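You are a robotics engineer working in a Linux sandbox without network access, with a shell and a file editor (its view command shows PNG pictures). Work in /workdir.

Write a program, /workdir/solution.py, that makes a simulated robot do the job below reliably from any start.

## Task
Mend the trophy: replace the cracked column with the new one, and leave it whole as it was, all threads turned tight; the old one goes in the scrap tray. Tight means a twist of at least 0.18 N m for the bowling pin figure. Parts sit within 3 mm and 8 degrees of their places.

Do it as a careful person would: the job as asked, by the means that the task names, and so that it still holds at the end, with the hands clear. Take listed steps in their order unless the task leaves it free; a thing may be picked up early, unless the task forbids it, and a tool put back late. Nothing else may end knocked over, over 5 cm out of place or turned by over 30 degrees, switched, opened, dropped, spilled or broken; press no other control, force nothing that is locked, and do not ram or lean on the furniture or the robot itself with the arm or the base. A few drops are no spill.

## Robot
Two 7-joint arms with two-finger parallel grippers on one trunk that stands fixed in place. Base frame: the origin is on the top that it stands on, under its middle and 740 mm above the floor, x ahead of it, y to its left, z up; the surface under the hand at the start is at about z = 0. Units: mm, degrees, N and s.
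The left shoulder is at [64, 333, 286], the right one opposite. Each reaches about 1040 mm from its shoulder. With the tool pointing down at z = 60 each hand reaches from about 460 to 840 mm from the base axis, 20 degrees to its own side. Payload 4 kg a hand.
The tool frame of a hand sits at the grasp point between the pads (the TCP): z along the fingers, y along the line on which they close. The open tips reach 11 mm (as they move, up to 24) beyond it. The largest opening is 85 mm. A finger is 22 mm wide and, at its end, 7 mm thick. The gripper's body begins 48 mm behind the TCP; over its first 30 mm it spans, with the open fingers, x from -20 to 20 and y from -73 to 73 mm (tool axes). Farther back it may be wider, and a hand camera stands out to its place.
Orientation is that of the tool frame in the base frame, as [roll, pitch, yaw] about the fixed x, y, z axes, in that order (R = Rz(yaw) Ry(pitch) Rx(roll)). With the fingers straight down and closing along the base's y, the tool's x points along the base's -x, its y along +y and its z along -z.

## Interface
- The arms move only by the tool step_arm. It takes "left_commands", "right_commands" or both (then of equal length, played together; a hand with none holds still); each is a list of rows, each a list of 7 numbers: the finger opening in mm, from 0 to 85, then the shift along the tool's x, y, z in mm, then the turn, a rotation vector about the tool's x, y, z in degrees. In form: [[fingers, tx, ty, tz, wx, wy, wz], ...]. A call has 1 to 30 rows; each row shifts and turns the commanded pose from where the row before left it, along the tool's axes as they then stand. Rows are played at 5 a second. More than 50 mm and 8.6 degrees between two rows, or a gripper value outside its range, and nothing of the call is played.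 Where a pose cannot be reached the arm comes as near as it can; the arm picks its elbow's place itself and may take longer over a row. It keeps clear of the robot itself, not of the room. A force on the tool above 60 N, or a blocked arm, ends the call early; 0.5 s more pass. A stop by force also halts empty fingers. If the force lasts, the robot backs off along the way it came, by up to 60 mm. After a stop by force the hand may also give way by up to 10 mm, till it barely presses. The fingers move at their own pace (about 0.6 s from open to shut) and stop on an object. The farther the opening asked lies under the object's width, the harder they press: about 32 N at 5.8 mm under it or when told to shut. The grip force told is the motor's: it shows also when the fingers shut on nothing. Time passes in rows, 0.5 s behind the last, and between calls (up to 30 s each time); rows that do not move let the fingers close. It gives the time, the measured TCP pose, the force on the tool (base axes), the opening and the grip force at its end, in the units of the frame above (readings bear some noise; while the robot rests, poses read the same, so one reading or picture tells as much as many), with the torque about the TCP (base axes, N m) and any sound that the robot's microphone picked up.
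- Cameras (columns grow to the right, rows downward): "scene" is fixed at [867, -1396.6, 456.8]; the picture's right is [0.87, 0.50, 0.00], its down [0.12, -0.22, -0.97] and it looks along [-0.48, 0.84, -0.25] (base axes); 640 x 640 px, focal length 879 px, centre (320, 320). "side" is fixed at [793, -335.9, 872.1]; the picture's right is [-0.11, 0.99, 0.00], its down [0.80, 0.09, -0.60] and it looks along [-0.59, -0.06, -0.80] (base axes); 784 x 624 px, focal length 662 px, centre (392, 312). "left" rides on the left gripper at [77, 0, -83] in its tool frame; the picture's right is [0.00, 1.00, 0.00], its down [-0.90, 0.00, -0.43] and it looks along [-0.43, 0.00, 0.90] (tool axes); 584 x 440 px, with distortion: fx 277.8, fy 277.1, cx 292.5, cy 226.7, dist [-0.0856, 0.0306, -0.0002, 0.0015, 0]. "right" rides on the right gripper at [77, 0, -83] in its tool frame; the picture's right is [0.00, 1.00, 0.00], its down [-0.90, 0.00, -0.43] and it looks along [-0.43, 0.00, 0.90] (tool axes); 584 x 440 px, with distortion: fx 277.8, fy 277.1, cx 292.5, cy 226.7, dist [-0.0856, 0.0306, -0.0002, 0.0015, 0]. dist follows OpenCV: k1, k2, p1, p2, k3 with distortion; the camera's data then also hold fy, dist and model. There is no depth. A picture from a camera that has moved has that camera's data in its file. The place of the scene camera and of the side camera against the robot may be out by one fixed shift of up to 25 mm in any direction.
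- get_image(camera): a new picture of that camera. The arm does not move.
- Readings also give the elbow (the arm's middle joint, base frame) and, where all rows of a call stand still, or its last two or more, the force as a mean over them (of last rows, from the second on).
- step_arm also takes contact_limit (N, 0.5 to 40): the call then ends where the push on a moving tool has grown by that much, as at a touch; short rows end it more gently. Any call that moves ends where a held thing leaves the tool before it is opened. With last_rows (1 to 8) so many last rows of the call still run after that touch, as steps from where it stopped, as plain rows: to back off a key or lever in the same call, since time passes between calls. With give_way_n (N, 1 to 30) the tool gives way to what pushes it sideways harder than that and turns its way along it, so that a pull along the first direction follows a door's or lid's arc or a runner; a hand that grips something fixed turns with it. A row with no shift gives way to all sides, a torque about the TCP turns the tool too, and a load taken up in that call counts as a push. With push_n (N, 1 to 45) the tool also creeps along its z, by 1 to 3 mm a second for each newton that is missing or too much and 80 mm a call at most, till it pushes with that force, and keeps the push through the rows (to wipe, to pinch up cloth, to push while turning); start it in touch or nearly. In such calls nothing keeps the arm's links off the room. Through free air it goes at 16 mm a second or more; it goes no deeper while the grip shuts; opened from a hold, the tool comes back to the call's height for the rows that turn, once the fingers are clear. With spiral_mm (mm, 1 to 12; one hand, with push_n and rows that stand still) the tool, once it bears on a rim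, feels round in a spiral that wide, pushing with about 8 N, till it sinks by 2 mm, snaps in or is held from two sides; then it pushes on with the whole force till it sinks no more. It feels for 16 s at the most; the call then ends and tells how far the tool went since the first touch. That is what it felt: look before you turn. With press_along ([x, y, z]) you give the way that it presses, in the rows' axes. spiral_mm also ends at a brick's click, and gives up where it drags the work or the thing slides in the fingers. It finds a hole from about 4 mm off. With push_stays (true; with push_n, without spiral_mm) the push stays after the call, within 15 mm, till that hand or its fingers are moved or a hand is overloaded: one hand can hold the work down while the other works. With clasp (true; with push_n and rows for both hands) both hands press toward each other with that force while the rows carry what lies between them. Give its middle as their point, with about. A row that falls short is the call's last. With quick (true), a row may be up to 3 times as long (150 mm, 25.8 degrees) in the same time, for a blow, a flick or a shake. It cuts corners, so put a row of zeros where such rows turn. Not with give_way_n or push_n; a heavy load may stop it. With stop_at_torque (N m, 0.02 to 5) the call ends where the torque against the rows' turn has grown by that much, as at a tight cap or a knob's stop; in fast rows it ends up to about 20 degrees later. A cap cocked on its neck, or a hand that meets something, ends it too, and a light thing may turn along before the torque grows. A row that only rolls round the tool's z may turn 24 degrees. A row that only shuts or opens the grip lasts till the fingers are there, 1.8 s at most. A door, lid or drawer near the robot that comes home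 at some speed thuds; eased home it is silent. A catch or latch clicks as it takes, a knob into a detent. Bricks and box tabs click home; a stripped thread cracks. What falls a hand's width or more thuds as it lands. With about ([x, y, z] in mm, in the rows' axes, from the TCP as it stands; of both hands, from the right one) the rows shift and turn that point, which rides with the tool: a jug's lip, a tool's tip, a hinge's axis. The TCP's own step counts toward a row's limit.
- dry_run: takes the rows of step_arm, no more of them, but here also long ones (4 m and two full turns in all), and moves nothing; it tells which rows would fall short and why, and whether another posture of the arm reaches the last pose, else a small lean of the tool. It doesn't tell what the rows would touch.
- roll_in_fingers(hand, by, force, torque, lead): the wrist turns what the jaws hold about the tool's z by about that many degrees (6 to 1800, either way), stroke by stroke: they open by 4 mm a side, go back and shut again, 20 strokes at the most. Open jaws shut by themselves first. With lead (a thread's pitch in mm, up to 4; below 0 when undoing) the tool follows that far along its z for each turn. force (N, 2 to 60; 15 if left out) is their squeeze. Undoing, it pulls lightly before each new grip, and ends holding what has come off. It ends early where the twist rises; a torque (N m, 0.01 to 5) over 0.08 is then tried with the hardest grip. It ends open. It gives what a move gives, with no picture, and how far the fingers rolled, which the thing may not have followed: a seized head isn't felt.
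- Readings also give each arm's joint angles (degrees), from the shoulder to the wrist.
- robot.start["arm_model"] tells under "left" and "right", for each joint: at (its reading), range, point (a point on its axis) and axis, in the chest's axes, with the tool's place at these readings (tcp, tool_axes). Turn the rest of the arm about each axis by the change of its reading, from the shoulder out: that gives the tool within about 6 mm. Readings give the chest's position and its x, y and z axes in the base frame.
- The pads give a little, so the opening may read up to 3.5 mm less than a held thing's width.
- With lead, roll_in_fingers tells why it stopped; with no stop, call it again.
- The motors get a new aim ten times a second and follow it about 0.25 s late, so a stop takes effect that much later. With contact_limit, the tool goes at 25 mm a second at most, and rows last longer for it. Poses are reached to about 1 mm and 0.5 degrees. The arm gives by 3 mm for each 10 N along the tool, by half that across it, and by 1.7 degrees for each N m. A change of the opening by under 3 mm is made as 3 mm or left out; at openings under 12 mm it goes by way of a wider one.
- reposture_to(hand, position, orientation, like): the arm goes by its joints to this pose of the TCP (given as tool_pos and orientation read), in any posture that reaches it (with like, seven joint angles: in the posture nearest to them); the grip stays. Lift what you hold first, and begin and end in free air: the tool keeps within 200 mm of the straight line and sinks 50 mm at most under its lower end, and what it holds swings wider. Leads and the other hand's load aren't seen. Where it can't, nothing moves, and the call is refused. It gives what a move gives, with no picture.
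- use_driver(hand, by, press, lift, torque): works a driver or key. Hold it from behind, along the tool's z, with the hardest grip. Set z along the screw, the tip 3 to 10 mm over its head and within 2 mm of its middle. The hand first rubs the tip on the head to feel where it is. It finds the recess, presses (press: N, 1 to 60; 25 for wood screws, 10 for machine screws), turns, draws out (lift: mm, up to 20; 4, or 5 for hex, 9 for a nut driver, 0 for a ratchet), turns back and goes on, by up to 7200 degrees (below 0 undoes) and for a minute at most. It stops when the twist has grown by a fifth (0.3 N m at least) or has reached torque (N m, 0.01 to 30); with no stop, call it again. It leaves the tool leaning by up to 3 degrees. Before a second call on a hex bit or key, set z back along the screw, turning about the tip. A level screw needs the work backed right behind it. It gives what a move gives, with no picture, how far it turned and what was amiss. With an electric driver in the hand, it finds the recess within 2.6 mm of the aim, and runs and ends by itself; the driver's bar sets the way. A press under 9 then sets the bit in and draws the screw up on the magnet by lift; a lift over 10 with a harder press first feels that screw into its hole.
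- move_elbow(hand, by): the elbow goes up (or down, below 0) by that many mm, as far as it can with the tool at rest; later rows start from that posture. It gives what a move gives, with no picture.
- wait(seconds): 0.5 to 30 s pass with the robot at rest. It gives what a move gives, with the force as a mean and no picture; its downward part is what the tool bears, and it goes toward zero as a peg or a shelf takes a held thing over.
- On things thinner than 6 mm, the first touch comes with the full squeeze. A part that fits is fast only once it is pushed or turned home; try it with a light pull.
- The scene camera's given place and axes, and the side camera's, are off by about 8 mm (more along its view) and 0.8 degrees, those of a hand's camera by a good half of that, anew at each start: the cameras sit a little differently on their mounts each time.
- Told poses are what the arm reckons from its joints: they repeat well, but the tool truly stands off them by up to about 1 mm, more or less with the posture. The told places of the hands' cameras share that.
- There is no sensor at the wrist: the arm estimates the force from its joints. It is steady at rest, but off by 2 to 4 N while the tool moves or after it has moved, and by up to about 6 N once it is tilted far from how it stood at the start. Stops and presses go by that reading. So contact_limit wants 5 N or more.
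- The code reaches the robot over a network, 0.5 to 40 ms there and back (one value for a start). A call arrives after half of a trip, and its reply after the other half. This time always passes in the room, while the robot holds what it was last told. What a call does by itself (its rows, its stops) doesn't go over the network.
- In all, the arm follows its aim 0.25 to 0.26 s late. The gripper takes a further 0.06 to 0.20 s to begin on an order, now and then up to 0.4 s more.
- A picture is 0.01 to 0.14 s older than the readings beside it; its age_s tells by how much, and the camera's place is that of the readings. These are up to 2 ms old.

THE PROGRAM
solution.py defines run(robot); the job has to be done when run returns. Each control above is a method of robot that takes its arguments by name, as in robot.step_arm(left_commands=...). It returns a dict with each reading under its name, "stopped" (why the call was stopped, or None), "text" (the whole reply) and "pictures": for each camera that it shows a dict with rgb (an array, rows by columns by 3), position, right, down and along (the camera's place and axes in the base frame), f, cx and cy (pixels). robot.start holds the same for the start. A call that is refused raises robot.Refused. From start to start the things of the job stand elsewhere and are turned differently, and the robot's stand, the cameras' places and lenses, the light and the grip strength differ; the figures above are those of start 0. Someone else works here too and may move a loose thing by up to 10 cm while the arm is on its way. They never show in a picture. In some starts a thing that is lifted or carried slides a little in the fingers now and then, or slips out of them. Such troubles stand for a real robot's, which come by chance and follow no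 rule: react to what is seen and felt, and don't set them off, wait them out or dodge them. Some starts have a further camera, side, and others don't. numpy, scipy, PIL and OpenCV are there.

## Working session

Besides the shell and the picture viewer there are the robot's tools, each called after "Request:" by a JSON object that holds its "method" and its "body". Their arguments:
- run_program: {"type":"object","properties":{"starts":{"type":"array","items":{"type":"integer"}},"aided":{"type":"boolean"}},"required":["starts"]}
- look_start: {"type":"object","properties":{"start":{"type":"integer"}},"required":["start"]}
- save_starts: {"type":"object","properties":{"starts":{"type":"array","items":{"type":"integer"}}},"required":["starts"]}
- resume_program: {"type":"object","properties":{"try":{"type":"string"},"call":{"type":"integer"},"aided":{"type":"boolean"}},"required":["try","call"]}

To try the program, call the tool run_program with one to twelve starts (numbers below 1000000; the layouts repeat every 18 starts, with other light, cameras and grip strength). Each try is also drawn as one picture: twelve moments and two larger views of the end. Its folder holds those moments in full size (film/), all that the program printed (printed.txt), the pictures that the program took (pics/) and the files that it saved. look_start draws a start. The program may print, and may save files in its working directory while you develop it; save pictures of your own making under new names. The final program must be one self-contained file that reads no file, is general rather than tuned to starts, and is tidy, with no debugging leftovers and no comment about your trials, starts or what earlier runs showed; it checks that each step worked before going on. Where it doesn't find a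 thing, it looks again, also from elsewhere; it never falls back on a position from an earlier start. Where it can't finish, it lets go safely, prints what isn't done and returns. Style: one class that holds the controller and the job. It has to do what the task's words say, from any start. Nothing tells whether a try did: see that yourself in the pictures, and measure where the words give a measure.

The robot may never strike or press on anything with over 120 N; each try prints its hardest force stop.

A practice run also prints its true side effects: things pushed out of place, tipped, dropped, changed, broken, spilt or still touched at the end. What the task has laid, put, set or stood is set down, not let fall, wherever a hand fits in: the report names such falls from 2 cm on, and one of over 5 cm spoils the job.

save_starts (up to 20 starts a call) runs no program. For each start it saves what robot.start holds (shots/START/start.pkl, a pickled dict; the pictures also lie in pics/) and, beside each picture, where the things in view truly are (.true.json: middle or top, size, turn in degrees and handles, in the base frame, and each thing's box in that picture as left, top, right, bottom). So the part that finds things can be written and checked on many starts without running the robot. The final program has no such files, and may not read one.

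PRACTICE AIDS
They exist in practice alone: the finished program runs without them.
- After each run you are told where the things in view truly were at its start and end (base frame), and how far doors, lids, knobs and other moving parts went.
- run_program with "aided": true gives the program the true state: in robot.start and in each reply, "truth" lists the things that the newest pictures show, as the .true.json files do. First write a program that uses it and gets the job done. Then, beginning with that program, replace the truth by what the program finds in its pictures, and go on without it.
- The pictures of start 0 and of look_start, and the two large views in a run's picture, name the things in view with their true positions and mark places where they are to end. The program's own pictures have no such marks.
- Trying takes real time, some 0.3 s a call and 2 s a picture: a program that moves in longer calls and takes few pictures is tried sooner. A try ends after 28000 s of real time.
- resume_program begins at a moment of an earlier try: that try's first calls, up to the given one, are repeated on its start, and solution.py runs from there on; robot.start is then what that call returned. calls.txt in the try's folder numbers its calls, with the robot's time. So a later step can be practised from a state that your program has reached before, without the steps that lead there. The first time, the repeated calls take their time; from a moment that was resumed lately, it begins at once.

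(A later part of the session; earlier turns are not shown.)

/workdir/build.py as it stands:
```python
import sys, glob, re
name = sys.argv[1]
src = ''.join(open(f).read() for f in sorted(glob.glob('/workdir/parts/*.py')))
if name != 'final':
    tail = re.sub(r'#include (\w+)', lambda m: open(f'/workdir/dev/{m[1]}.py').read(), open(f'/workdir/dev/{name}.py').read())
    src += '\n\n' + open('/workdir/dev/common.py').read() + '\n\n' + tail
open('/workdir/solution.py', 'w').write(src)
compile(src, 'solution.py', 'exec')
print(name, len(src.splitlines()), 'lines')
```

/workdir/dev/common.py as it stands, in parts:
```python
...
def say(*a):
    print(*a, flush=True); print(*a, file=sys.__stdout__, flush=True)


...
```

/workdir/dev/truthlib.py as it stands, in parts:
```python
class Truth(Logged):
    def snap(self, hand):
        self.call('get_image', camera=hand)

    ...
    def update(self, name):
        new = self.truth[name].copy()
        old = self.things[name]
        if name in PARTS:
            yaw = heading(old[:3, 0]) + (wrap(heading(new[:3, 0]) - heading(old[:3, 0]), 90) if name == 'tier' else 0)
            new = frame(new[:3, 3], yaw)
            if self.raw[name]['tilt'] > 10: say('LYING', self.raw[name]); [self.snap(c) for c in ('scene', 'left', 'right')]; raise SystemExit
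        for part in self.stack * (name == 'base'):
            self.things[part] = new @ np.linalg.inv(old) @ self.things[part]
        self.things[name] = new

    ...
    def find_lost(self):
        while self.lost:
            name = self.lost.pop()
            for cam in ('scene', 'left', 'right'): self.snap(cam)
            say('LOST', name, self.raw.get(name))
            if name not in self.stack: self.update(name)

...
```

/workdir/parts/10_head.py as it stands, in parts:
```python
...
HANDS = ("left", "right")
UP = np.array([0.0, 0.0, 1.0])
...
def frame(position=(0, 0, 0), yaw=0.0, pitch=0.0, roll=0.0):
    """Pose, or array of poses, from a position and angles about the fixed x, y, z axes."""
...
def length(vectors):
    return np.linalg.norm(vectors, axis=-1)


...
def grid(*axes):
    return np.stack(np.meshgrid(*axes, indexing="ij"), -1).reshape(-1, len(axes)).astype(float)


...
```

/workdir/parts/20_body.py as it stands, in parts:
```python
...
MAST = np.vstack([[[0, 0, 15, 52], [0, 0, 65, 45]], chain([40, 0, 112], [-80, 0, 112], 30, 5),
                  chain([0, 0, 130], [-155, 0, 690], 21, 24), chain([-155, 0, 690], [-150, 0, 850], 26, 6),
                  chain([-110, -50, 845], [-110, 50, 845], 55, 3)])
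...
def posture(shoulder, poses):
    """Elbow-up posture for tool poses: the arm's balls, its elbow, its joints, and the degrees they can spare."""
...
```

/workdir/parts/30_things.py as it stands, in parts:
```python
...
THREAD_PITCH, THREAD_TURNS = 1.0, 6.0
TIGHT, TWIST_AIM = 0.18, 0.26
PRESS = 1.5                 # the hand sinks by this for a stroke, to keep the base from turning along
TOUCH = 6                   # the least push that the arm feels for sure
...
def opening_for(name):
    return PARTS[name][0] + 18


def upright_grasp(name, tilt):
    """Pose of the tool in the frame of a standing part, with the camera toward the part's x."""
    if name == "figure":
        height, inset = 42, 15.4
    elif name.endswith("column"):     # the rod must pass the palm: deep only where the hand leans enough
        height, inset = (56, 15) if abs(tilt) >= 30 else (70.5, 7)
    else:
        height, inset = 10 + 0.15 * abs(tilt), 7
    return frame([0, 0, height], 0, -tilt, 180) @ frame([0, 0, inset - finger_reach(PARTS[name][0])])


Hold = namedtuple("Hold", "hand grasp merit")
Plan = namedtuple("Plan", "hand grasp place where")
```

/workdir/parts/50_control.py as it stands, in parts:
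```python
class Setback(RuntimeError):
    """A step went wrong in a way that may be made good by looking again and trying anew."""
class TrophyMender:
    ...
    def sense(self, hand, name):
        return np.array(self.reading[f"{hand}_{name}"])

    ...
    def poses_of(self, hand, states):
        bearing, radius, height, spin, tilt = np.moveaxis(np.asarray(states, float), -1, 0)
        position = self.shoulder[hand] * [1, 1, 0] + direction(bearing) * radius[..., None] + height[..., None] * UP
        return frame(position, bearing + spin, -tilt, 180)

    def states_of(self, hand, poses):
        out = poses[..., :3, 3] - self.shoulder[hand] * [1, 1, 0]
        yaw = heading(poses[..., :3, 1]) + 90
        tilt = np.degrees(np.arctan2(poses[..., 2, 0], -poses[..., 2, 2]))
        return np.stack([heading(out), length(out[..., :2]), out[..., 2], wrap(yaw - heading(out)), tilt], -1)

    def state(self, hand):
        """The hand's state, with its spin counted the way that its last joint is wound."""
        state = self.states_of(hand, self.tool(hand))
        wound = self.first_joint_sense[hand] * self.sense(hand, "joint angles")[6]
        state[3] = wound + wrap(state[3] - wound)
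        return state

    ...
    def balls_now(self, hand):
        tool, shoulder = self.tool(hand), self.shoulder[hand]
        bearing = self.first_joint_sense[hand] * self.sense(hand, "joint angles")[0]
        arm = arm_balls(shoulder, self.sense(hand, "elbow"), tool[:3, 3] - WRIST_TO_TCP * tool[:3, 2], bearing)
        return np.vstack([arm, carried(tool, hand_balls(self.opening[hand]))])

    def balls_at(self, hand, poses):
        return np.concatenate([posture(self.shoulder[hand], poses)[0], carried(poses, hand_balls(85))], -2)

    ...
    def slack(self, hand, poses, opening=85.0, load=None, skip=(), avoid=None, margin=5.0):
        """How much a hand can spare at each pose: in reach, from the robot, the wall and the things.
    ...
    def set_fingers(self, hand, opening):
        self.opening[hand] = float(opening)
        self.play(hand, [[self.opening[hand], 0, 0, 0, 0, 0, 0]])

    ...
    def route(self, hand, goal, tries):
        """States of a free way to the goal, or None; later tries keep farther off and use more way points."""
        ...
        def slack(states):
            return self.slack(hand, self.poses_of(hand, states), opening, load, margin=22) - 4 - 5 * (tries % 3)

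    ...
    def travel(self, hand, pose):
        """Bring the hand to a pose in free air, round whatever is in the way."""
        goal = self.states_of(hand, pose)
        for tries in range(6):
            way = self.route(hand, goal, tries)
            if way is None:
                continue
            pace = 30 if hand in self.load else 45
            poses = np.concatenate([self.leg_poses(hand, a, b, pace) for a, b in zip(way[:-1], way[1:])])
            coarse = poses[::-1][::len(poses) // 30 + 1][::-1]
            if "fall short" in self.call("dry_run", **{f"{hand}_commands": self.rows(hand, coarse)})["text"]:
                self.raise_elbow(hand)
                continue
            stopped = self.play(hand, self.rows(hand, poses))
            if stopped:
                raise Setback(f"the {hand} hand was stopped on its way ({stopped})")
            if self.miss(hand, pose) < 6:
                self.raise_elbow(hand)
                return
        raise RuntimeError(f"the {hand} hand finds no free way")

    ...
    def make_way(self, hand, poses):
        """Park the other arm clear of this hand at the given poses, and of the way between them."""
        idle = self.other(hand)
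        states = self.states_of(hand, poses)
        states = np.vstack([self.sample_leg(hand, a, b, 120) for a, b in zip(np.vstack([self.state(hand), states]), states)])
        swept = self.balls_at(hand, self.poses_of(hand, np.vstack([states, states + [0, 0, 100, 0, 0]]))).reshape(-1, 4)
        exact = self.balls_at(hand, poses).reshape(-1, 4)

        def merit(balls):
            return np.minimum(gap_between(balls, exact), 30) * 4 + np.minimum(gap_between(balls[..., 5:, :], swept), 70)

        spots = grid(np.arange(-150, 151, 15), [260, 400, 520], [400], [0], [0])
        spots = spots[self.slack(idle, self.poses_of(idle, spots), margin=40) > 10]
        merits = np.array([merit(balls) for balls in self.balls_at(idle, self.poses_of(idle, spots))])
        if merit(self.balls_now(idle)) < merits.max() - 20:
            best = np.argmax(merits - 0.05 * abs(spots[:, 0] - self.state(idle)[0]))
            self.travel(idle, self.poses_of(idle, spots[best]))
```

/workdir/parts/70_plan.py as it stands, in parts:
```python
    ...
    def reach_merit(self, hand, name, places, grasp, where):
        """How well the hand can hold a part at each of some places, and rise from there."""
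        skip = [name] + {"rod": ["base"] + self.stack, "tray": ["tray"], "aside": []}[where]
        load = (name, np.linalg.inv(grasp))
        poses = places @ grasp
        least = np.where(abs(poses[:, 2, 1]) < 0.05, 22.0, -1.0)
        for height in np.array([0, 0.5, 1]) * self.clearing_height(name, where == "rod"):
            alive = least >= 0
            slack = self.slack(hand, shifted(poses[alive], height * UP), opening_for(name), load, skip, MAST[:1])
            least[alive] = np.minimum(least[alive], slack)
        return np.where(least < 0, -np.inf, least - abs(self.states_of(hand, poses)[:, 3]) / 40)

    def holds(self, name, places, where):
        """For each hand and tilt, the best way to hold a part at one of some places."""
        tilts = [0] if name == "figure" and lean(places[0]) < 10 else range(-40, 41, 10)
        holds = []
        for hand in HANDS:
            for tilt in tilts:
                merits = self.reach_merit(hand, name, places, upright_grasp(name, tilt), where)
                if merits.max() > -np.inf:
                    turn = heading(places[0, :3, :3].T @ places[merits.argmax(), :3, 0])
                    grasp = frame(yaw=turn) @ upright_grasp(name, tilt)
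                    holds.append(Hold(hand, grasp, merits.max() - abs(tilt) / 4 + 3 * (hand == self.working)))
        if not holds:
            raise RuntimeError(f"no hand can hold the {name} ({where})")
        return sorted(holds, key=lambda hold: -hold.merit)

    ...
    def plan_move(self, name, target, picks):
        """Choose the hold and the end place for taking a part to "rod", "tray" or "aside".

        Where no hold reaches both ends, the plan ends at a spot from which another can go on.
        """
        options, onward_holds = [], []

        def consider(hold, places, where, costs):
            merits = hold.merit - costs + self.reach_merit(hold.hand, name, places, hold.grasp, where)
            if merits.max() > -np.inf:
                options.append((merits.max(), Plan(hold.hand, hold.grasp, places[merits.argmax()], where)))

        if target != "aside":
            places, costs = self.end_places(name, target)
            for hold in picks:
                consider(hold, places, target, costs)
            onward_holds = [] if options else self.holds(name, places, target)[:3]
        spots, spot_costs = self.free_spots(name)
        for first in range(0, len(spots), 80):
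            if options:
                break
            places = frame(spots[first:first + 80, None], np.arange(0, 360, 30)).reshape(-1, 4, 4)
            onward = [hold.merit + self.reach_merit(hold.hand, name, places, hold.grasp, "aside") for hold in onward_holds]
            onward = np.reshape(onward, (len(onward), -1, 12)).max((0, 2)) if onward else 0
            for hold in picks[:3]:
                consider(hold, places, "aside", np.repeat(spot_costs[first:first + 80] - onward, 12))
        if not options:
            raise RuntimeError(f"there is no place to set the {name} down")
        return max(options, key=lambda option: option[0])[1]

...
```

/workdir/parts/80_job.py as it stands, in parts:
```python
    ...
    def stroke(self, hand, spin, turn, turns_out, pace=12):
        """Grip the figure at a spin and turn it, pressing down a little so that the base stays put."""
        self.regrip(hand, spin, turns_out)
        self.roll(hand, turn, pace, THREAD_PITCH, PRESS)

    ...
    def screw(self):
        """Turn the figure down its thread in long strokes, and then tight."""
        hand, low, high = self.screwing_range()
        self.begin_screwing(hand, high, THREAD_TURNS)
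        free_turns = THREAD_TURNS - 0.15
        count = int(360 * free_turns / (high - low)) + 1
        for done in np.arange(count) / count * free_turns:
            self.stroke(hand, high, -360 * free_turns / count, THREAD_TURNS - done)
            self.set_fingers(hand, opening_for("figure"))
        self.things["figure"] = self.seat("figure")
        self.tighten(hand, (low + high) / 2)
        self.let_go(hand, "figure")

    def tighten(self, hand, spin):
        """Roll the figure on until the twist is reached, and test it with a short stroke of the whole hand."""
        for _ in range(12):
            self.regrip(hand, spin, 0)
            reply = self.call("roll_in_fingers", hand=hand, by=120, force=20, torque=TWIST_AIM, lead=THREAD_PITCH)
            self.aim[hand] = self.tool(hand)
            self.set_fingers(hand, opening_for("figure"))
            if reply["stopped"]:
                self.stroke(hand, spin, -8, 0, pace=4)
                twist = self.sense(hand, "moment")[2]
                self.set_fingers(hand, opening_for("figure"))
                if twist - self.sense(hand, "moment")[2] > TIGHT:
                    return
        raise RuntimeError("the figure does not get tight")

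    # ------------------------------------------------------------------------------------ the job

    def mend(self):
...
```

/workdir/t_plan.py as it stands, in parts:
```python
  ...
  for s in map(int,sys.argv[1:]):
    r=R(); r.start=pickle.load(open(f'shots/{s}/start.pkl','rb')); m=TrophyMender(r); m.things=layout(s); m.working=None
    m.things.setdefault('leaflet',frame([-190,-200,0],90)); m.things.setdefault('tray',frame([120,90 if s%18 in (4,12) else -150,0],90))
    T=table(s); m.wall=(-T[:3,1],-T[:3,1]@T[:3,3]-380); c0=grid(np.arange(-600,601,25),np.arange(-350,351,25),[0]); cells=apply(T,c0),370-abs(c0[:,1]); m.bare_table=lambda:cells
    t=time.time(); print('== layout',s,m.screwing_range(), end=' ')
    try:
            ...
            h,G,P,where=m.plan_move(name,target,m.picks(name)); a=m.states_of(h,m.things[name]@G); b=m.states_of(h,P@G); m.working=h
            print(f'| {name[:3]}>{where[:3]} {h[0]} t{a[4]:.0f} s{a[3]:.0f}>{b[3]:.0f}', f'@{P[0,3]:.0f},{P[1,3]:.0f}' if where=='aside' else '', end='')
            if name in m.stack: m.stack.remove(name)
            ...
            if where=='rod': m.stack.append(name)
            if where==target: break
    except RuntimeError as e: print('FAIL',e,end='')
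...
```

```bash
cd /workdir && tail -1 runs/015_start20/log.txt | cut -c1-20; grep "#" runs/015_start20/log.txt | tail -1 | cut -c1-50; python3 - <<'EOF'
p='parts/80_job.py'; s=open(p).read()
a=s.index("    def tighten("); b=s.index("    # ------------------------------------------------------------------------------------ the job")
s=s[:a]+'''    def tighten(self, hand, spin):
        """Go on in short strokes until the twist, felt as the fingers let go, is surely tight."""
        twists = []
        for count in range(1, 80):
            self.stroke(hand, spin, -13, 0, pace=4)
            held = self.sense(hand, "moment")[2]
            self.set_fingers(hand, opening_for("figure"))
            twists.append(held - self.sense(hand, "moment")[2])
            if any(np.mean(twists[-last:]) - TWIST_DOUBT / np.sqrt(last) > TIGHT for last in range(2, count + 1)):
                print("twists", np.round(twists, 2).tolist())
                return
        raise RuntimeError("the figure does not get tight")

'''+s[b:]
s=s.replace("free_turns = THREAD_TURNS - 0.15","free_turns = THREAD_TURNS - 0.1")
open(p,'w').write(s)
p='parts/30_things.py'; s=open(p).read()
s=s.replace("TIGHT, TWIST_AIM = 0.18, 0.26\n","TIGHT, TWIST_DOUBT = 0.18, 0.13     # the twist asked for, and how far one reading of it may be out\n")
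open(p,'w').write(s)

p='parts/70_plan.py'; s=open(p).read()
s=s.replace("""skip, MAST[:1])
            least[alive]""","""skip, avoid)
            least[alive]""")
s=s.replace("""        load = (name, np.linalg.inv(grasp))
        poses = places @ grasp
""","""        avoid = None if where == "spot" else MAST[:1]
        load = (name, np.linalg.inv(grasp))
        poses = places @ grasp
""").replace('''"tray": ["tray"], "aside": []}[where]''','''"tray": ["tray"]}.get(where, [])''')
s=s.replace("""merits = hold.merit - costs + self.reach_merit(hold.hand, name, places, hold.grasp, where)
            if merits.max() > -np.inf:
                options.append((merits.max(), Plan(hold.hand, hold.grasp, places[merits.argmax()], where)))""","""merits = hold.merit - costs + self.reach_merit(hold.hand, name, places, hold.grasp, where)
            if merits.max() > -np.inf:
                options.append((merits.max(), Plan(hold.hand, hold.grasp, places[merits.argmax()], where)))""")
s=s.replace("""consider(hold, places, "aside", np.repeat""","""consider(hold, places, "spot", np.repeat""")
s=s.replace("""                    holds.append(Hold(hand, grasp, merits.max() - abs(tilt) / 4 + 3 * (hand == self.working)))""",
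"""                    bonus = 25 * grips_deep(name, tilt) + 3 * (hand == self.working) - abs(tilt) / 4 - max(tilt, 0) / 8
                    holds.append(Hold(hand, grasp, merits.max() + bonus))""")
open(p,'w').write(s)
p='parts/30_things.py'; s=open(p).read()
s=s.replace('''def upright_grasp(name, tilt):''','''def grips_deep(name, tilt):
    """The rod must pass the palm, so a column is held deep only by a hand that leans enough."""
    return not name.endswith("column") or abs(tilt) >= 30


def upright_grasp(name, tilt):''').replace('''    elif name.endswith("column"):     # the rod must pass the palm: deep only where the hand leans enough
        height, inset = (56, 15) if abs(tilt) >= 30 else (70.5, 7)''','''    elif name.endswith("column"):
        height, inset = (56, 15) if grips_deep(name, tilt) else (70.5, 7)''')
open(p,'w').write(s)

p='parts/50_control.py'; s=open(p).read()
a=s.index("        spots = grid(np.arange(-150, 151, 15)")
s=s[:a]+'''        spots = grid(np.arange(-150, 151, 15), [260, 400, 520], [400, 560], [0], [0])
        spots = spots[self.slack(idle, self.poses_of(idle, spots), margin=40) > 5]
        merits = np.array([merit(balls) for balls in self.balls_at(idle, self.poses_of(idle, spots))])
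        gain = merits - merit(self.balls_now(idle))
        order = np.argsort(0.1 * abs(spots[:, 0] - self.state(idle)[0]) - gain)
        for best in order[gain[order] > 20][:8]:
            if self.route(idle, spots[best], 0) is not None:
                self.travel(idle, self.poses_of(idle, spots[best]))
                break

'''
s=s.replace('''        goal = self.states_of(hand, pose)
        for tries in range(6):''','''        goal = self.states_of(hand, pose)
        pose = self.poses_of(hand, goal)
        for tries in range(6):''')
s=s.replace('''raise RuntimeError(f"the {hand} hand finds no free way")''','''raise Setback(f"the {hand} hand finds no free way")''')
open(p,'w').write(s)
p='t_plan.py'; s=open(p).read()
s=s.replace("where=='aside'","where=='spot'").replace("if where==target: break","if where==target or target=='aside': break").replace("m.working=None\n","m.working=None\n    for h in HANDS:\n        p=frame([260,0.42*m.shoulder[h][1],560],roll=180); r.start[h+'_tool_pos']=p[:3,3]; r.start[h+'_orientation']=[180,0,0]; _,r.start[h+'_elbow'],q,_=posture(m.shoulder[h],p); q[::2]*=m.first_joint_sense[h]; r.start[h+'_joint angles']=q\n")
open(p,'w').write(s)
EOF
(OMP_NUM_THREADS=1 python3 t_plan.py 0 1 2 3 4 5 6 7 8 > /tmp/a.txt 2>&1 & OMP_NUM_THREADS=1 python3 t_plan.py 9 10 11 12 13 14 15 16 17 > /tmp/b.txt 2>&1; wait); cat /tmp/a.txt /tmp/b.txt | sed 's/np.float64//g'
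```

```text
grip 36.3 0/-69 | lo
  #91 get_im r n0  v029
== layout 0 ('right', (-125.0), (125.0)) | fig>spo r t0 s37>4 @360,-431| ris>spo r t-20 s6>13 @166,-131| tie>spo r t-20 s-8>10 @201,-449| cra>tra r t-30 s6>2 | new>rod r t-30 s-5>6 | tie>rod r t-20 s10>-8 | ris>rod r t-20 s-2>-8 | fig>rod r t0 s4>37  time 3
== layout 1 ('right', (-125.0), (125.0)) | fig>spo r t0 s-2>-14 @166,46| ris>spo r t-10 s-2>-5 @343,-307| tie>spo r t-20 s-2>-12 @184,-466| cra>tra r t-30 s-2>-2 | new>rod r t-30 s5>-2 | tie>rod r t-20 s-12>-2 | ris>rod r t-10 s-5>-2 | fig>rod r t0 s1>13  time 2
== layout 2 ('right', (-125.0), (125.0)) | fig>spo r t0 s4>8 @537,-396| ris>spo r t-10 s4>-8 @237,-555| tie>spo r t-20 s33>23 @131,-166| cra>tra r t-30 s4>-2 | new>rod r t-30 s1>4 | tie>rod r t-20 s23>33 | ris>rod r t-10 s7>19 | fig>rod r t0 s-7>-11  time 2
== layout 3 ('right', (-125.0), (125.0)) | fig>spo r t0 s-38>9 @431,-290| ris>spo r t-20 s6>36 @-11,-166| tie>spo r t-20 s-23>-22 @325,-219| cra>tra r t-30 s6>-2 | new>rod r t-30 s-6>36 | tie>rod r t-20 s-22>-23 | ris>rod r t-20 s36>6 | fig>rod r t0 s-6>-53  time 2
== layout 4 ('right', (-85.0), (85.0)) | fig>spo r t0 s43>15 @150,-655| ris>spo r t-20 s-2>-14 @150,-180| tie>spo r t-20 s12>3 @150,-505| cra>tra r t-30 s-2>-22 | new>rod l t-30 s52>105 | tie>rod r t-20 s3>12 | ris>rod r t-20 s1>12 | fig>rod r t0 s-0>28  time 2
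== layout 5 ('right', (-125.0), (125.0)) | fig>spo r t0 s5>-3 @148,99| ris>spo r t-20 s5>7 @219,-396| tie>spo r t-20 s-39>36 @-11,-166| cra>tra r t-30 s5>2 | new>rod r t-30 s-3>34 | tie>rod r t-20 s36>-39 | ris>rod r t-20 s-7>-10 | fig>rod r t0 s-3>5  time 2
== layout 6 ('left', (-125.0), (125.0)) | fig>spo l t0 s6>-56 @25,-155| ris>spo r t0 s6>5 @-25,170| tie>spo l t0 s-24>-15 @225,-305| cra>tra l t-30 s-24>3 | new>rod l t-30 s26>126 | tie>rod l t0 s-15>-24 | ris>rod r t0 s5>6 | fig>rod l t0 s-11>51  time 2
== layout 7 ('left', (-125.0), (125.0)) | fig>spo r t0 s-1>7 @215,45| ris>spo r t0 s-1>7 @315,295| tie>spo r t10 s45>14 @240,395| cra>tra r t-30 s-75>-7 | new>rod r t-30 s-37>-75 | tie>rod r t10 s14>45 | ris>rod r t0 s7>-1 | fig>rod r t0 s7>-1  time 2
== layout 8 ('left', (-125.0), (125.0)) | fig>spo r t0 s0>-17 @215,320| ris>spo r t0 s0>-20 @315,-30| tie>spo r t-10 s0>-13 @165,20| cra>tra r t-30 s-59>3 | new>rod l t-30 s62>82 | tie>rod l t-10 s41>38 | ris>rod l t0 s-5>38 | fig>rod r t0 s-2>15  time 2
== layout 9 ('left', (-125.0), (125.0)) | fig>spo r t0 s-13>-3 @265,70| ris>spo r t0 s-88>-2 @215,345| tie>spo r t-10 s-73>10 @290,-55| cra>tra r t-30 s-73>-27 | new>rod r t-30 s-74>-73 | tie>rod r t-10 s10>-73 | ris>rod r t0 s-2>-88 | fig>rod r t0 s-3>-13  time 3
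== layout 10 ('right', (-125.0), (125.0)) | fig>spo r t0 s3>11 @413,-307| ris>spo r t0 s3>-3 @148,99| tie>spo r t-20 s-41>22 @237,-307| cra>tra r t-30 s3>-2 | new>rod r t-30 s14>-41 | tie>rod r t-20 s22>-41 | ris>rod r t0 s-3>3 | fig>rod r t0 s-4>-12  time 2
== layout 11 ('right', (-125.0), (125.0)) | fig>spo r t0 s3>0 @413,-237| ris>spo r t0 s3>-13 @484,-343| tie>spo r t-20 s-42>-2 @219,-325| cra>tra r t-30 s3>7 | new>rod r t-30 s68>3 | tie>rod r t-20 s-2>-42 | ris>rod r t0 s2>18 | fig>rod r t0 s0>3  time 2
== layout 12 ('right', (-125.0), (125.0)) | fig>spo r t0 s-7>1 @150,-680| ris>spo r t-20 s-7>-12 @150,-505| tie>spo r t-20 s-21>11 @25,-505| cra>tra r t-30 s-7>-22 | new>rod r t-40 s6>-7 | tie>rod r t-20 s11>-21 | ris>rod r t-20 s3>8 | fig>rod r t0 s1>-7  time 2
== layout 13 ('left', (-125.0), (125.0)) | fig>spo r t0 s7>-13 @260,320| ris>spo r t0 s7>-5 @385,-105| tie>spo r t-10 s7>-4 @285,-180| cra>tra r t-30 s-68>-25 | new>rod r t-30 s-74>-68 | tie>rod r t-10 s-4>7 | ris>rod r t0 s-5>7 | fig>rod r t0 s2>22  time 2
== layout 14 ('right', (-125.0), (125.0)) | fig>spo r t0 s-6>-10 @290,-608| ris>spo r t0 s-6>14 @608,-466| tie>spo r t-20 s-36>-11 @254,-290| cra>tra r t-30 s-6>2 | new>rod r t-30 s-24>-6 | tie>rod r t-20 s-11>-36 | ris>rod r t0 s-1>-21 | fig>rod r t0 s5>9  time 2
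== layout 15 ('right', (-125.0), (125.0)) | fig>spo r t0 s-4>-13 @166,11| ris>spo r t-10 s-4>11 @237,-131| tie>spo r t-20 s-4>10 @201,-449| cra>tra r t-30 s-4>2 | new>rod r t-30 s-7>11 | tie>rod r t-20 s10>-4 | ris>rod r t-10 s-3>-19 | fig>rod r t0 s-13>-4  time 2
== layout 16 ('left', (-125.0), (125.0)) | fig>spo r t0 s-1>10 @235,45| ris>spo r t10 s-1>27 @210,395| tie>spo r t-10 s-46>12 @285,-80| cra>tra r t-30 s-76>3 | new>rod r t-40 s-89>-76 | tie>rod r t-10 s12>-46 | ris>rod r t10 s12>-16 | fig>rod r t0 s-5>-16  time 2
== layout 17 ('left', (-125.0), (125.0)) | fig>spo r t0 s6>-14 @235,295| ris>spo r t0 s6>-8 @385,-80| tie>spo r t10 s36>-7 @285,195| cra>tra r t-30 s-54>-24 | new>rod l t-30 s-3>58 | tie>rod r t0 s-7>36 | ris>rod r t0 s7>21 | fig>rod r t0 s1>21  time 2
```

```bash
cd /workdir && python3 - <<'EOF'
p='dev/truthlib.py'; s=open(p).read()
s=s.replace("""        new = self.truth[name].copy()
        old = self.things[name]
""","""        new = self.truth[name].copy()
        old = self.things[name]
        if length(new[:3, 3] - old[:3, 3]) > 8: print('MOVED', name, old[:3, 3], new[:3, 3])
""")
s=s.replace("say('LOST', name, self.raw.get(name))","print('LOST', name, self.raw.get(name))").replace("say('LYING'","print('LYING'")
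open(p,'w').write(s)
EOF
cat > dev/truth.py <<'EOF'
#include truthlib
def run(robot):
    m = Truth(robot)
    try:
        m.mend()
    except (Exception, SystemExit) as e:
        print(traceback.format_exc()); say('GAVE UP', e)
    m.snap('scene')
    for t in m.raw.values(): print(t['name'], t['centre'], t['yaw'], t['tilt'], flush=True)
EOF
python3 build.py truth
```

```text
truth 1026 lines
```

Request:
{"method": "run_program", "body": {"starts": [30,31,32,33,34,35,36,37,38,39,41,42], "aided": true}}

```text
start 30: the program ran to its end; ended at 520 s after 325 calls; force stops 0; side effects: none; picture: runs/016_start30/film.png
truly, at the start (base frame, mm): trophy base middle [226.0, -362.0, 86.0], turned 57.0 degrees; column ring middle [226.0, -362.0, 38.0], turned 57.0 degrees; column middle [128.0, -246.0, 38.0], turned -18.0 degrees; marble tier middle [226.0, -362.0, 125.0], turned 57.0 degrees; trophy riser middle [226.0, -362.0, 147.0], turned 57.0 degrees; bowling pin figure middle [226.0, -362.0, 207.0], turned 57.0 degrees; cracked column middle [226.0, -362.0, 79.0], turned 57.0 degrees; scrap tray top [180.0, 40.0, 4.0], turned 90.0 degrees
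truly, at the end (base frame, mm): trophy base middle [226.0, -362.0, 86.0], turned 57.0 degrees; column ring middle [226.0, -362.0, 38.0], turned 57.0 degrees; column middle [226.0, -362.0, 79.0], turned -93.0 degrees; marble tier middle [226.0, -363.0, 125.0], turned 57.0 degrees; trophy riser middle [226.0, -362.0, 147.0], turned 57.0 degrees; bowling pin figure middle [226.0, -362.0, 207.0], turned 96.0 degrees; cracked column middle [180.0, 42.0, 42.0], turned 150.0 degrees; scrap tray top [180.0, 40.0, 4.0], turned 90.0 degrees; trophy leaflet middle [-127.0, -320.0, 133.0], turned 93.0 degrees

start 31: the program ran to its end; ended at 683 s after 462 calls; force stops 0; side effects: none; picture: runs/016_start31/film.png
truly, at the start (base frame, mm): trophy base middle [204.0, 183.0, 86.0], turned -99.0 degrees; column ring middle [204.0, 183.0, 38.0], turned -99.0 degrees; column middle [-4.0, 135.0, 38.0], turned -157.0 degrees; marble tier middle [204.0, 183.0, 125.0], turned -99.0 degrees; trophy riser middle [204.0, 183.0, 147.0], turned -99.0 degrees; bowling pin figure middle [204.0, 183.0, 207.0], turned -99.0 degrees; cracked column middle [204.0, 183.0, 79.0], turned -99.0 degrees; scrap tray top [159.0, -44.0, 4.0], turned -59.0 degrees; trophy leaflet middle [449.0, 217.0, 133.0], turned -109.0 degrees; scrap tray middle [159.0, -44.0, 18.0], turned -59.0 degrees
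truly, at the end (base frame, mm): trophy base middle [205.0, 183.0, 86.0], turned -99.0 degrees; column ring middle [205.0, 182.0, 38.0], turned -99.0 degrees; column middle [206.0, 183.0, 79.0], turned -175.0 degrees; marble tier middle [205.0, 182.0, 125.0], turned -99.0 degrees; trophy riser middle [205.0, 183.0, 147.0], turned -100.0 degrees; bowling pin figure middle [205.0, 183.0, 207.0], turned -180.0 degrees; cracked column middle [160.0, -43.0, 42.0], turned -59.0 degrees; scrap tray top [159.0, -44.0, 4.0], turned -59.0 degrees; trophy leaflet middle [449.0, 217.0, 133.0], turned -109.0 degrees; scrap tray middle [159.0, -44.0, 18.0], turned -59.0 degrees

start 32: the program ran to its end; ended at 534 s after 328 calls; force stops 0; side effects: none; picture: runs/016_start32/film.png
truly, at the start (base frame, mm): trophy base middle [265.0, -462.0, 86.0], turned -69.0 degrees; column ring middle [265.0, -462.0, 38.0], turned -69.0 degrees; column middle [380.0, -361.0, 38.0], turned 60.0 degrees; marble tier middle [265.0, -462.0, 125.0], turned -69.0 degrees; trophy riser middle [265.0, -462.0, 147.0], turned -69.0 degrees; bowling pin figure middle [265.0, -462.0, 207.0], turned -69.0 degrees; cracked column middle [265.0, -462.0, 79.0], turned -69.0 degrees; scrap tray top [467.0, -580.0, 4.0], turned -45.0 degrees; scrap tray middle [467.0, -580.0, 18.0], turned -45.0 degrees; trophy leaflet middle [453.0, -171.0, 133.0], turned -59.0 degrees
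truly, at the end (base frame, mm): trophy base middle [267.0, -463.0, 86.0], turned -72.0 degrees; column ring middle [267.0, -463.0, 38.0], turned -72.0 degrees; column middle [268.0, -463.0, 79.0], turned 48.0 degrees; marble tier middle [268.0, -462.0, 125.0], turned -72.0 degrees; trophy riser middle [268.0, -462.0, 147.0], turned -72.0 degrees; bowling pin figure middle [267.0, -463.0, 207.0], turned -139.0 degrees; cracked column middle [468.0, -582.0, 42.0], turned -59.0 degrees; scrap tray top [467.0, -580.0, 4.0], turned -45.0 degrees; scrap tray middle [467.0, -580.0, 18.0], turned -45.0 degrees; trophy leaflet middle [453.0, -171.0, 133.0], turned -59.0 degrees

start 33: the program ran to its end; ended at 522 s after 329 calls; force stops 0; side effects: none; picture: runs/016_start33/film.png
truly, at the start (base frame, mm): trophy base middle [288.0, -286.0, 86.0], turned -83.0 degrees; column ring middle [288.0, -286.0, 38.0], turned -83.0 degrees; column middle [347.0, -554.0, 38.0], turned -150.0 degrees; marble tier middle [288.0, -286.0, 125.0], turned -83.0 degrees; trophy riser middle [288.0, -286.0, 147.0], turned -83.0 degrees; bowling pin figure middle [288.0, -286.0, 207.0], turned -83.0 degrees; cracked column middle [288.0, -286.0, 79.0], turned -83.0 degrees; scrap tray top [439.0, -406.0, 4.0], turned -39.0 degrees; trophy leaflet middle [455.0, -88.0, 133.0], turned -60.0 degrees; scrap tray middle [439.0, -406.0, 18.0], turned -39.0 degrees
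truly, at the end (base frame, mm): trophy base middle [288.0, -286.0, 86.0], turned -83.0 degrees; column ring middle [288.0, -286.0, 38.0], turned -83.0 degrees; column middle [288.0, -285.0, 79.0], turned -84.0 degrees; marble tier middle [288.0, -286.0, 125.0], turned -84.0 degrees; trophy riser middle [289.0, -285.0, 147.0], turned -83.0 degrees; bowling pin figure middle [288.0, -286.0, 207.0], turned 157.0 degrees; cracked column middle [440.0, -406.0, 42.0], turned -98.0 degrees; scrap tray top [439.0, -406.0, 4.0], turned -39.0 degrees; trophy leaflet middle [455.0, -88.0, 133.0], turned -60.0 degrees; scrap tray middle [439.0, -406.0, 18.0], turned -39.0 degrees

start 34: the program ran to its end; ended at 597 s after 400 calls; force stops 0; side effects: none; picture: runs/016_start34/film.png
truly, at the start (base frame, mm): trophy base middle [204.0, 207.0, 86.0], turned -151.0 degrees; column ring middle [204.0, 207.0, 38.0], turned -151.0 degrees; column middle [61.0, 119.0, 38.0], turned -150.0 degrees; marble tier middle [204.0, 207.0, 125.0], turned -151.0 degrees; trophy riser middle [204.0, 207.0, 147.0], turned -151.0 degrees; bowling pin figure middle [204.0, 207.0, 207.0], turned -151.0 degrees; cracked column middle [204.0, 207.0, 79.0], turned -151.0 degrees; scrap tray top [70.0, -140.0, 4.0], turned -90.0 degrees; trophy leaflet middle [454.0, 209.0, 133.0], turned -79.0 degrees
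truly, at the end (base frame, mm): trophy base middle [202.0, 208.0, 86.0], turned -153.0 degrees; column ring middle [203.0, 207.0, 38.0], turned -153.0 degrees; column middle [203.0, 208.0, 79.0], turned -152.0 degrees; marble tier middle [203.0, 208.0, 125.0], turned -152.0 degrees; trophy riser middle [203.0, 208.0, 147.0], turned -153.0 degrees; bowling pin figure middle [202.0, 208.0, 207.0], turned 70.0 degrees; cracked column middle [71.0, -140.0, 42.0], turned -151.0 degrees; scrap tray top [70.0, -140.0, 4.0], turned -90.0 degrees; trophy leaflet middle [454.0, 209.0, 133.0], turned -79.0 degrees

start 35: the program ran to its end; ended at 577 s after 357 calls; force stops 0; side effects: none; picture: runs/016_start35/film.png
truly, at the start (base frame, mm): trophy base middle [151.0, 142.0, 86.0], turned -65.0 degrees; column ring middle [151.0, 142.0, 38.0], turned -65.0 degrees; column middle [239.0, 3.0, 38.0], turned -124.0 degrees; marble tier middle [151.0, 142.0, 125.0], turned -65.0 degrees; trophy riser middle [151.0, 142.0, 147.0], turned -65.0 degrees; bowling pin figure middle [151.0, 142.0, 207.0], turned -65.0 degrees; cracked column middle [151.0, 142.0, 79.0], turned -65.0 degrees; scrap tray top [169.0, -138.0, 4.0], turned -69.0 degrees; trophy leaflet middle [467.0, 252.0, 133.0], turned -85.0 degrees; scrap tray middle [169.0, -138.0, 18.0], turned -69.0 degrees
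truly, at the end (base frame, mm): trophy base middle [151.0, 142.0, 86.0], turned -65.0 degrees; column ring middle [150.0, 142.0, 38.0], turned -65.0 degrees; column middle [152.0, 141.0, 79.0], turned -65.0 degrees; marble tier middle [151.0, 142.0, 125.0], turned -65.0 degrees; trophy riser middle [151.0, 142.0, 147.0], turned -66.0 degrees; bowling pin figure middle [151.0, 142.0, 207.0], turned -94.0 degrees; cracked column middle [169.0, -139.0, 42.0], turned -61.0 degrees; scrap tray top [169.0, -138.0, 4.0], turned -69.0 degrees; trophy leaflet middle [467.0, 252.0, 133.0], turned -85.0 degrees; scrap tray middle [169.0, -138.0, 18.0], turned -69.0 degrees

start 36: the program ran to its end; ended at 540 s after 348 calls; force stops 0; side effects: none; picture: runs/016_start36/film.png
truly, at the start (base frame, mm): trophy base middle [203.0, -285.0, 86.0], turned -81.0 degrees; column ring middle [203.0, -285.0, 38.0], turned -81.0 degrees; column middle [398.0, -311.0, 38.0], turned -107.0 degrees; marble tier middle [203.0, -285.0, 125.0], turned -81.0 degrees; trophy riser middle [203.0, -285.0, 147.0], turned -81.0 degrees; bowling pin figure middle [203.0, -285.0, 207.0], turned -81.0 degrees; cracked column middle [203.0, -285.0, 79.0], turned -81.0 degrees; scrap tray top [467.0, -580.0, 4.0], turned -45.0 degrees; trophy leaflet middle [434.0, -50.0, 133.0], turned -35.0 degrees; scrap tray middle [467.0, -580.0, 18.0], turned -45.0 degrees
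truly, at the end (base frame, mm): trophy base middle [205.0, -285.0, 86.0], turned -82.0 degrees; column ring middle [205.0, -285.0, 38.0], turned -82.0 degrees; column middle [205.0, -285.0, 79.0], turned -82.0 degrees; marble tier middle [206.0, -285.0, 125.0], turned 8.0 degrees; trophy riser middle [206.0, -285.0, 147.0], turned -82.0 degrees; bowling pin figure middle [205.0, -285.0, 207.0], turned -89.0 degrees; cracked column middle [468.0, -580.0, 42.0], turned -135.0 degrees; scrap tray top [467.0, -580.0, 4.0], turned -45.0 degrees; trophy leaflet middle [434.0, -50.0, 133.0], turned -35.0 degrees

start 37: the program ran to its end; ended at 570 s after 371 calls; force stops 0; side effects: none; picture: runs/016_start37/film.png
truly, at the start (base frame, mm): trophy base middle [199.0, -241.0, 86.0], turned -59.0 degrees; column ring middle [199.0, -241.0, 38.0], turned -59.0 degrees; column middle [293.0, -404.0, 38.0], turned 107.0 degrees; marble tier middle [199.0, -241.0, 125.0], turned -59.0 degrees; trophy riser middle [199.0, -241.0, 147.0], turned -59.0 degrees; bowling pin figure middle [199.0, -241.0, 207.0], turned -59.0 degrees; cracked column middle [199.0, -241.0, 79.0], turned -59.0 degrees; scrap tray top [396.0, -509.0, 4.0], turned -45.0 degrees; trophy leaflet middle [430.0, -141.0, 133.0], turned -37.0 degrees; scrap tray middle [396.0, -509.0, 18.0], turned -45.0 degrees
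truly, at the end (base frame, mm): trophy base middle [199.0, -241.0, 86.0], turned -59.0 degrees; column ring middle [199.0, -241.0, 38.0], turned -59.0 degrees; column middle [200.0, -241.0, 79.0], turned 151.0 degrees; marble tier middle [200.0, -241.0, 125.0], turned -59.0 degrees; trophy riser middle [199.0, -241.0, 147.0], turned -57.0 degrees; bowling pin figure middle [199.0, -241.0, 207.0], turned -178.0 degrees; cracked column middle [397.0, -510.0, 42.0], turned -120.0 degrees; scrap tray top [396.0, -509.0, 4.0], turned -45.0 degrees; trophy leaflet middle [430.0, -141.0, 133.0], turned -37.0 degrees; scrap tray middle [396.0, -509.0, 18.0], turned -45.0 degrees

start 38: the program ran to its end; ended at 536 s after 332 calls; force stops 0; side effects: none; picture: runs/016_start38/film.png
truly, at the start (base frame, mm): trophy base middle [269.0, -378.0, 86.0], turned -69.0 degrees; column ring middle [269.0, -378.0, 38.0], turned -69.0 degrees; column middle [192.0, -273.0, 38.0], turned 84.0 degrees; marble tier middle [269.0, -378.0, 125.0], turned -69.0 degrees; trophy riser middle [269.0, -378.0, 147.0], turned -69.0 degrees; bowling pin figure middle [269.0, -378.0, 207.0], turned -69.0 degrees; cracked column middle [269.0, -378.0, 79.0], turned -69.0 degrees; scrap tray top [415.0, -508.0, 4.0], turned -44.0 degrees; trophy leaflet middle [357.0, -131.0, 133.0], turned -53.0 degrees; scrap tray middle [415.0, -508.0, 18.0], turned -44.0 degrees
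truly, at the end (base frame, mm): trophy base middle [269.0, -378.0, 86.0], turned -70.0 degrees; column ring middle [269.0, -377.0, 38.0], turned -70.0 degrees; column middle [269.0, -378.0, 79.0], turned 50.0 degrees; marble tier middle [269.0, -378.0, 125.0], turned -70.0 degrees; trophy riser middle [268.0, -378.0, 147.0], turned -71.0 degrees; bowling pin figure middle [269.0, -378.0, 207.0], turned 168.0 degrees; cracked column middle [416.0, -508.0, 42.0], turned -89.0 degrees; scrap tray top [415.0, -508.0, 4.0], turned -44.0 degrees; trophy leaflet middle [357.0, -131.0, 133.0], turned -53.0 degrees; scrap tray middle [415.0, -508.0, 18.0], turned -44.0 degrees

start 39: the program ran to its end; ended at 693 s after 495 calls; force stops 0; side effects: none; picture: runs/016_start39/film.png
truly, at the start (base frame, mm): trophy base middle [163.0, -233.0, 86.0], turned -70.0 degrees; column ring middle [163.0, -233.0, 38.0], turned -70.0 degrees; column middle [254.0, -390.0, 38.0], turned -173.0 degrees; marble tier middle [163.0, -233.0, 125.0], turned -70.0 degrees; trophy riser middle [163.0, -233.0, 147.0], turned -70.0 degrees; bowling pin figure middle [163.0, -233.0, 207.0], turned -70.0 degrees; cracked column middle [163.0, -233.0, 79.0], turned -70.0 degrees; scrap tray top [396.0, -509.0, 4.0], turned -45.0 degrees; trophy leaflet middle [345.0, -13.0, 133.0], turned -28.0 degrees; scrap tray middle [396.0, -509.0, 18.0], turned -45.0 degrees
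truly, at the end (base frame, mm): trophy base middle [165.0, -234.0, 86.0], turned -68.0 degrees; column ring middle [165.0, -233.0, 38.0], turned -68.0 degrees; column middle [166.0, -234.0, 79.0], turned -68.0 degrees; marble tier middle [166.0, -234.0, 125.0], turned -69.0 degrees; trophy riser middle [166.0, -234.0, 147.0], turned -68.0 degrees; bowling pin figure middle [165.0, -234.0, 207.0], turned -59.0 degrees; cracked column middle [395.0, -510.0, 42.0], turned -149.0 degrees; scrap tray top [396.0, -509.0, 4.0], turned -45.0 degrees; trophy leaflet middle [345.0, -13.0, 133.0], turned -28.0 degrees

start 41: the program ran to its end; ended at 548 s after 338 calls; force stops 0; side effects: none; picture: runs/016_start41/film.png
truly, at the start (base frame, mm): trophy base middle [185.0, -232.0, 86.0], turned -2.0 degrees; column ring middle [185.0, -232.0, 38.0], turned -2.0 degrees; column middle [378.0, -344.0, 38.0], turned -81.0 degrees; marble tier middle [185.0, -232.0, 125.0], turned -2.0 degrees; trophy riser middle [185.0, -232.0, 147.0], turned -2.0 degrees; bowling pin figure middle [185.0, -232.0, 207.0], turned -2.0 degrees; cracked column middle [185.0, -232.0, 79.0], turned -2.0 degrees; scrap tray top [467.0, -580.0, 4.0], turned -45.0 degrees; trophy leaflet middle [382.0, -126.0, 133.0], turned -43.0 degrees; scrap tray middle [467.0, -580.0, 18.0], turned -45.0 degrees
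truly, at the end (base frame, mm): trophy base middle [185.0, -232.0, 86.0], turned -2.0 degrees; column ring middle [185.0, -231.0, 38.0], turned -2.0 degrees; column middle [185.0, -231.0, 79.0], turned -2.0 degrees; marble tier middle [185.0, -231.0, 125.0], turned -3.0 degrees; trophy riser middle [185.0, -232.0, 147.0], turned -2.0 degrees; bowling pin figure middle [185.0, -232.0, 207.0], turned -65.0 degrees; cracked column middle [468.0, -580.0, 42.0], turned -75.0 degrees; scrap tray top [467.0, -580.0, 4.0], turned -45.0 degrees; trophy leaflet middle [382.0, -126.0, 133.0], turned -43.0 degrees

start 42: the program ran to its end; ended at 556 s after 335 calls; force stops 0; side effects: none; picture: runs/016_start42/film.png
truly, at the start (base frame, mm): trophy base middle [194.0, -59.0, 86.0], turned 175.0 degrees; column ring middle [194.0, -59.0, 38.0], turned 175.0 degrees; column middle [155.0, -179.0, 38.0], turned 67.0 degrees; marble tier middle [194.0, -59.0, 125.0], turned 175.0 degrees; trophy riser middle [194.0, -59.0, 147.0], turned 175.0 degrees; bowling pin figure middle [194.0, -59.0, 207.0], turned 175.0 degrees; cracked column middle [194.0, -59.0, 79.0], turned 175.0 degrees; scrap tray top [130.0, 190.0, 4.0], turned 90.0 degrees
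truly, at the end (base frame, mm): trophy base middle [194.0, -59.0, 86.0], turned 175.0 degrees; column ring middle [194.0, -59.0, 38.0], turned 175.0 degrees; column middle [193.0, -59.0, 79.0], turned 176.0 degrees; marble tier middle [194.0, -58.0, 125.0], turned 175.0 degrees; trophy riser middle [194.0, -60.0, 147.0], turned 175.0 degrees; bowling pin figure middle [194.0, -59.0, 207.0], turned 35.0 degrees; cracked column middle [130.0, 190.0, 42.0], turned -150.0 degrees; scrap tray top [130.0, 190.0, 4.0], turned 90.0 degrees; scrap tray middle [130.0, 190.0, 18.0], turned 90.0 degrees
```

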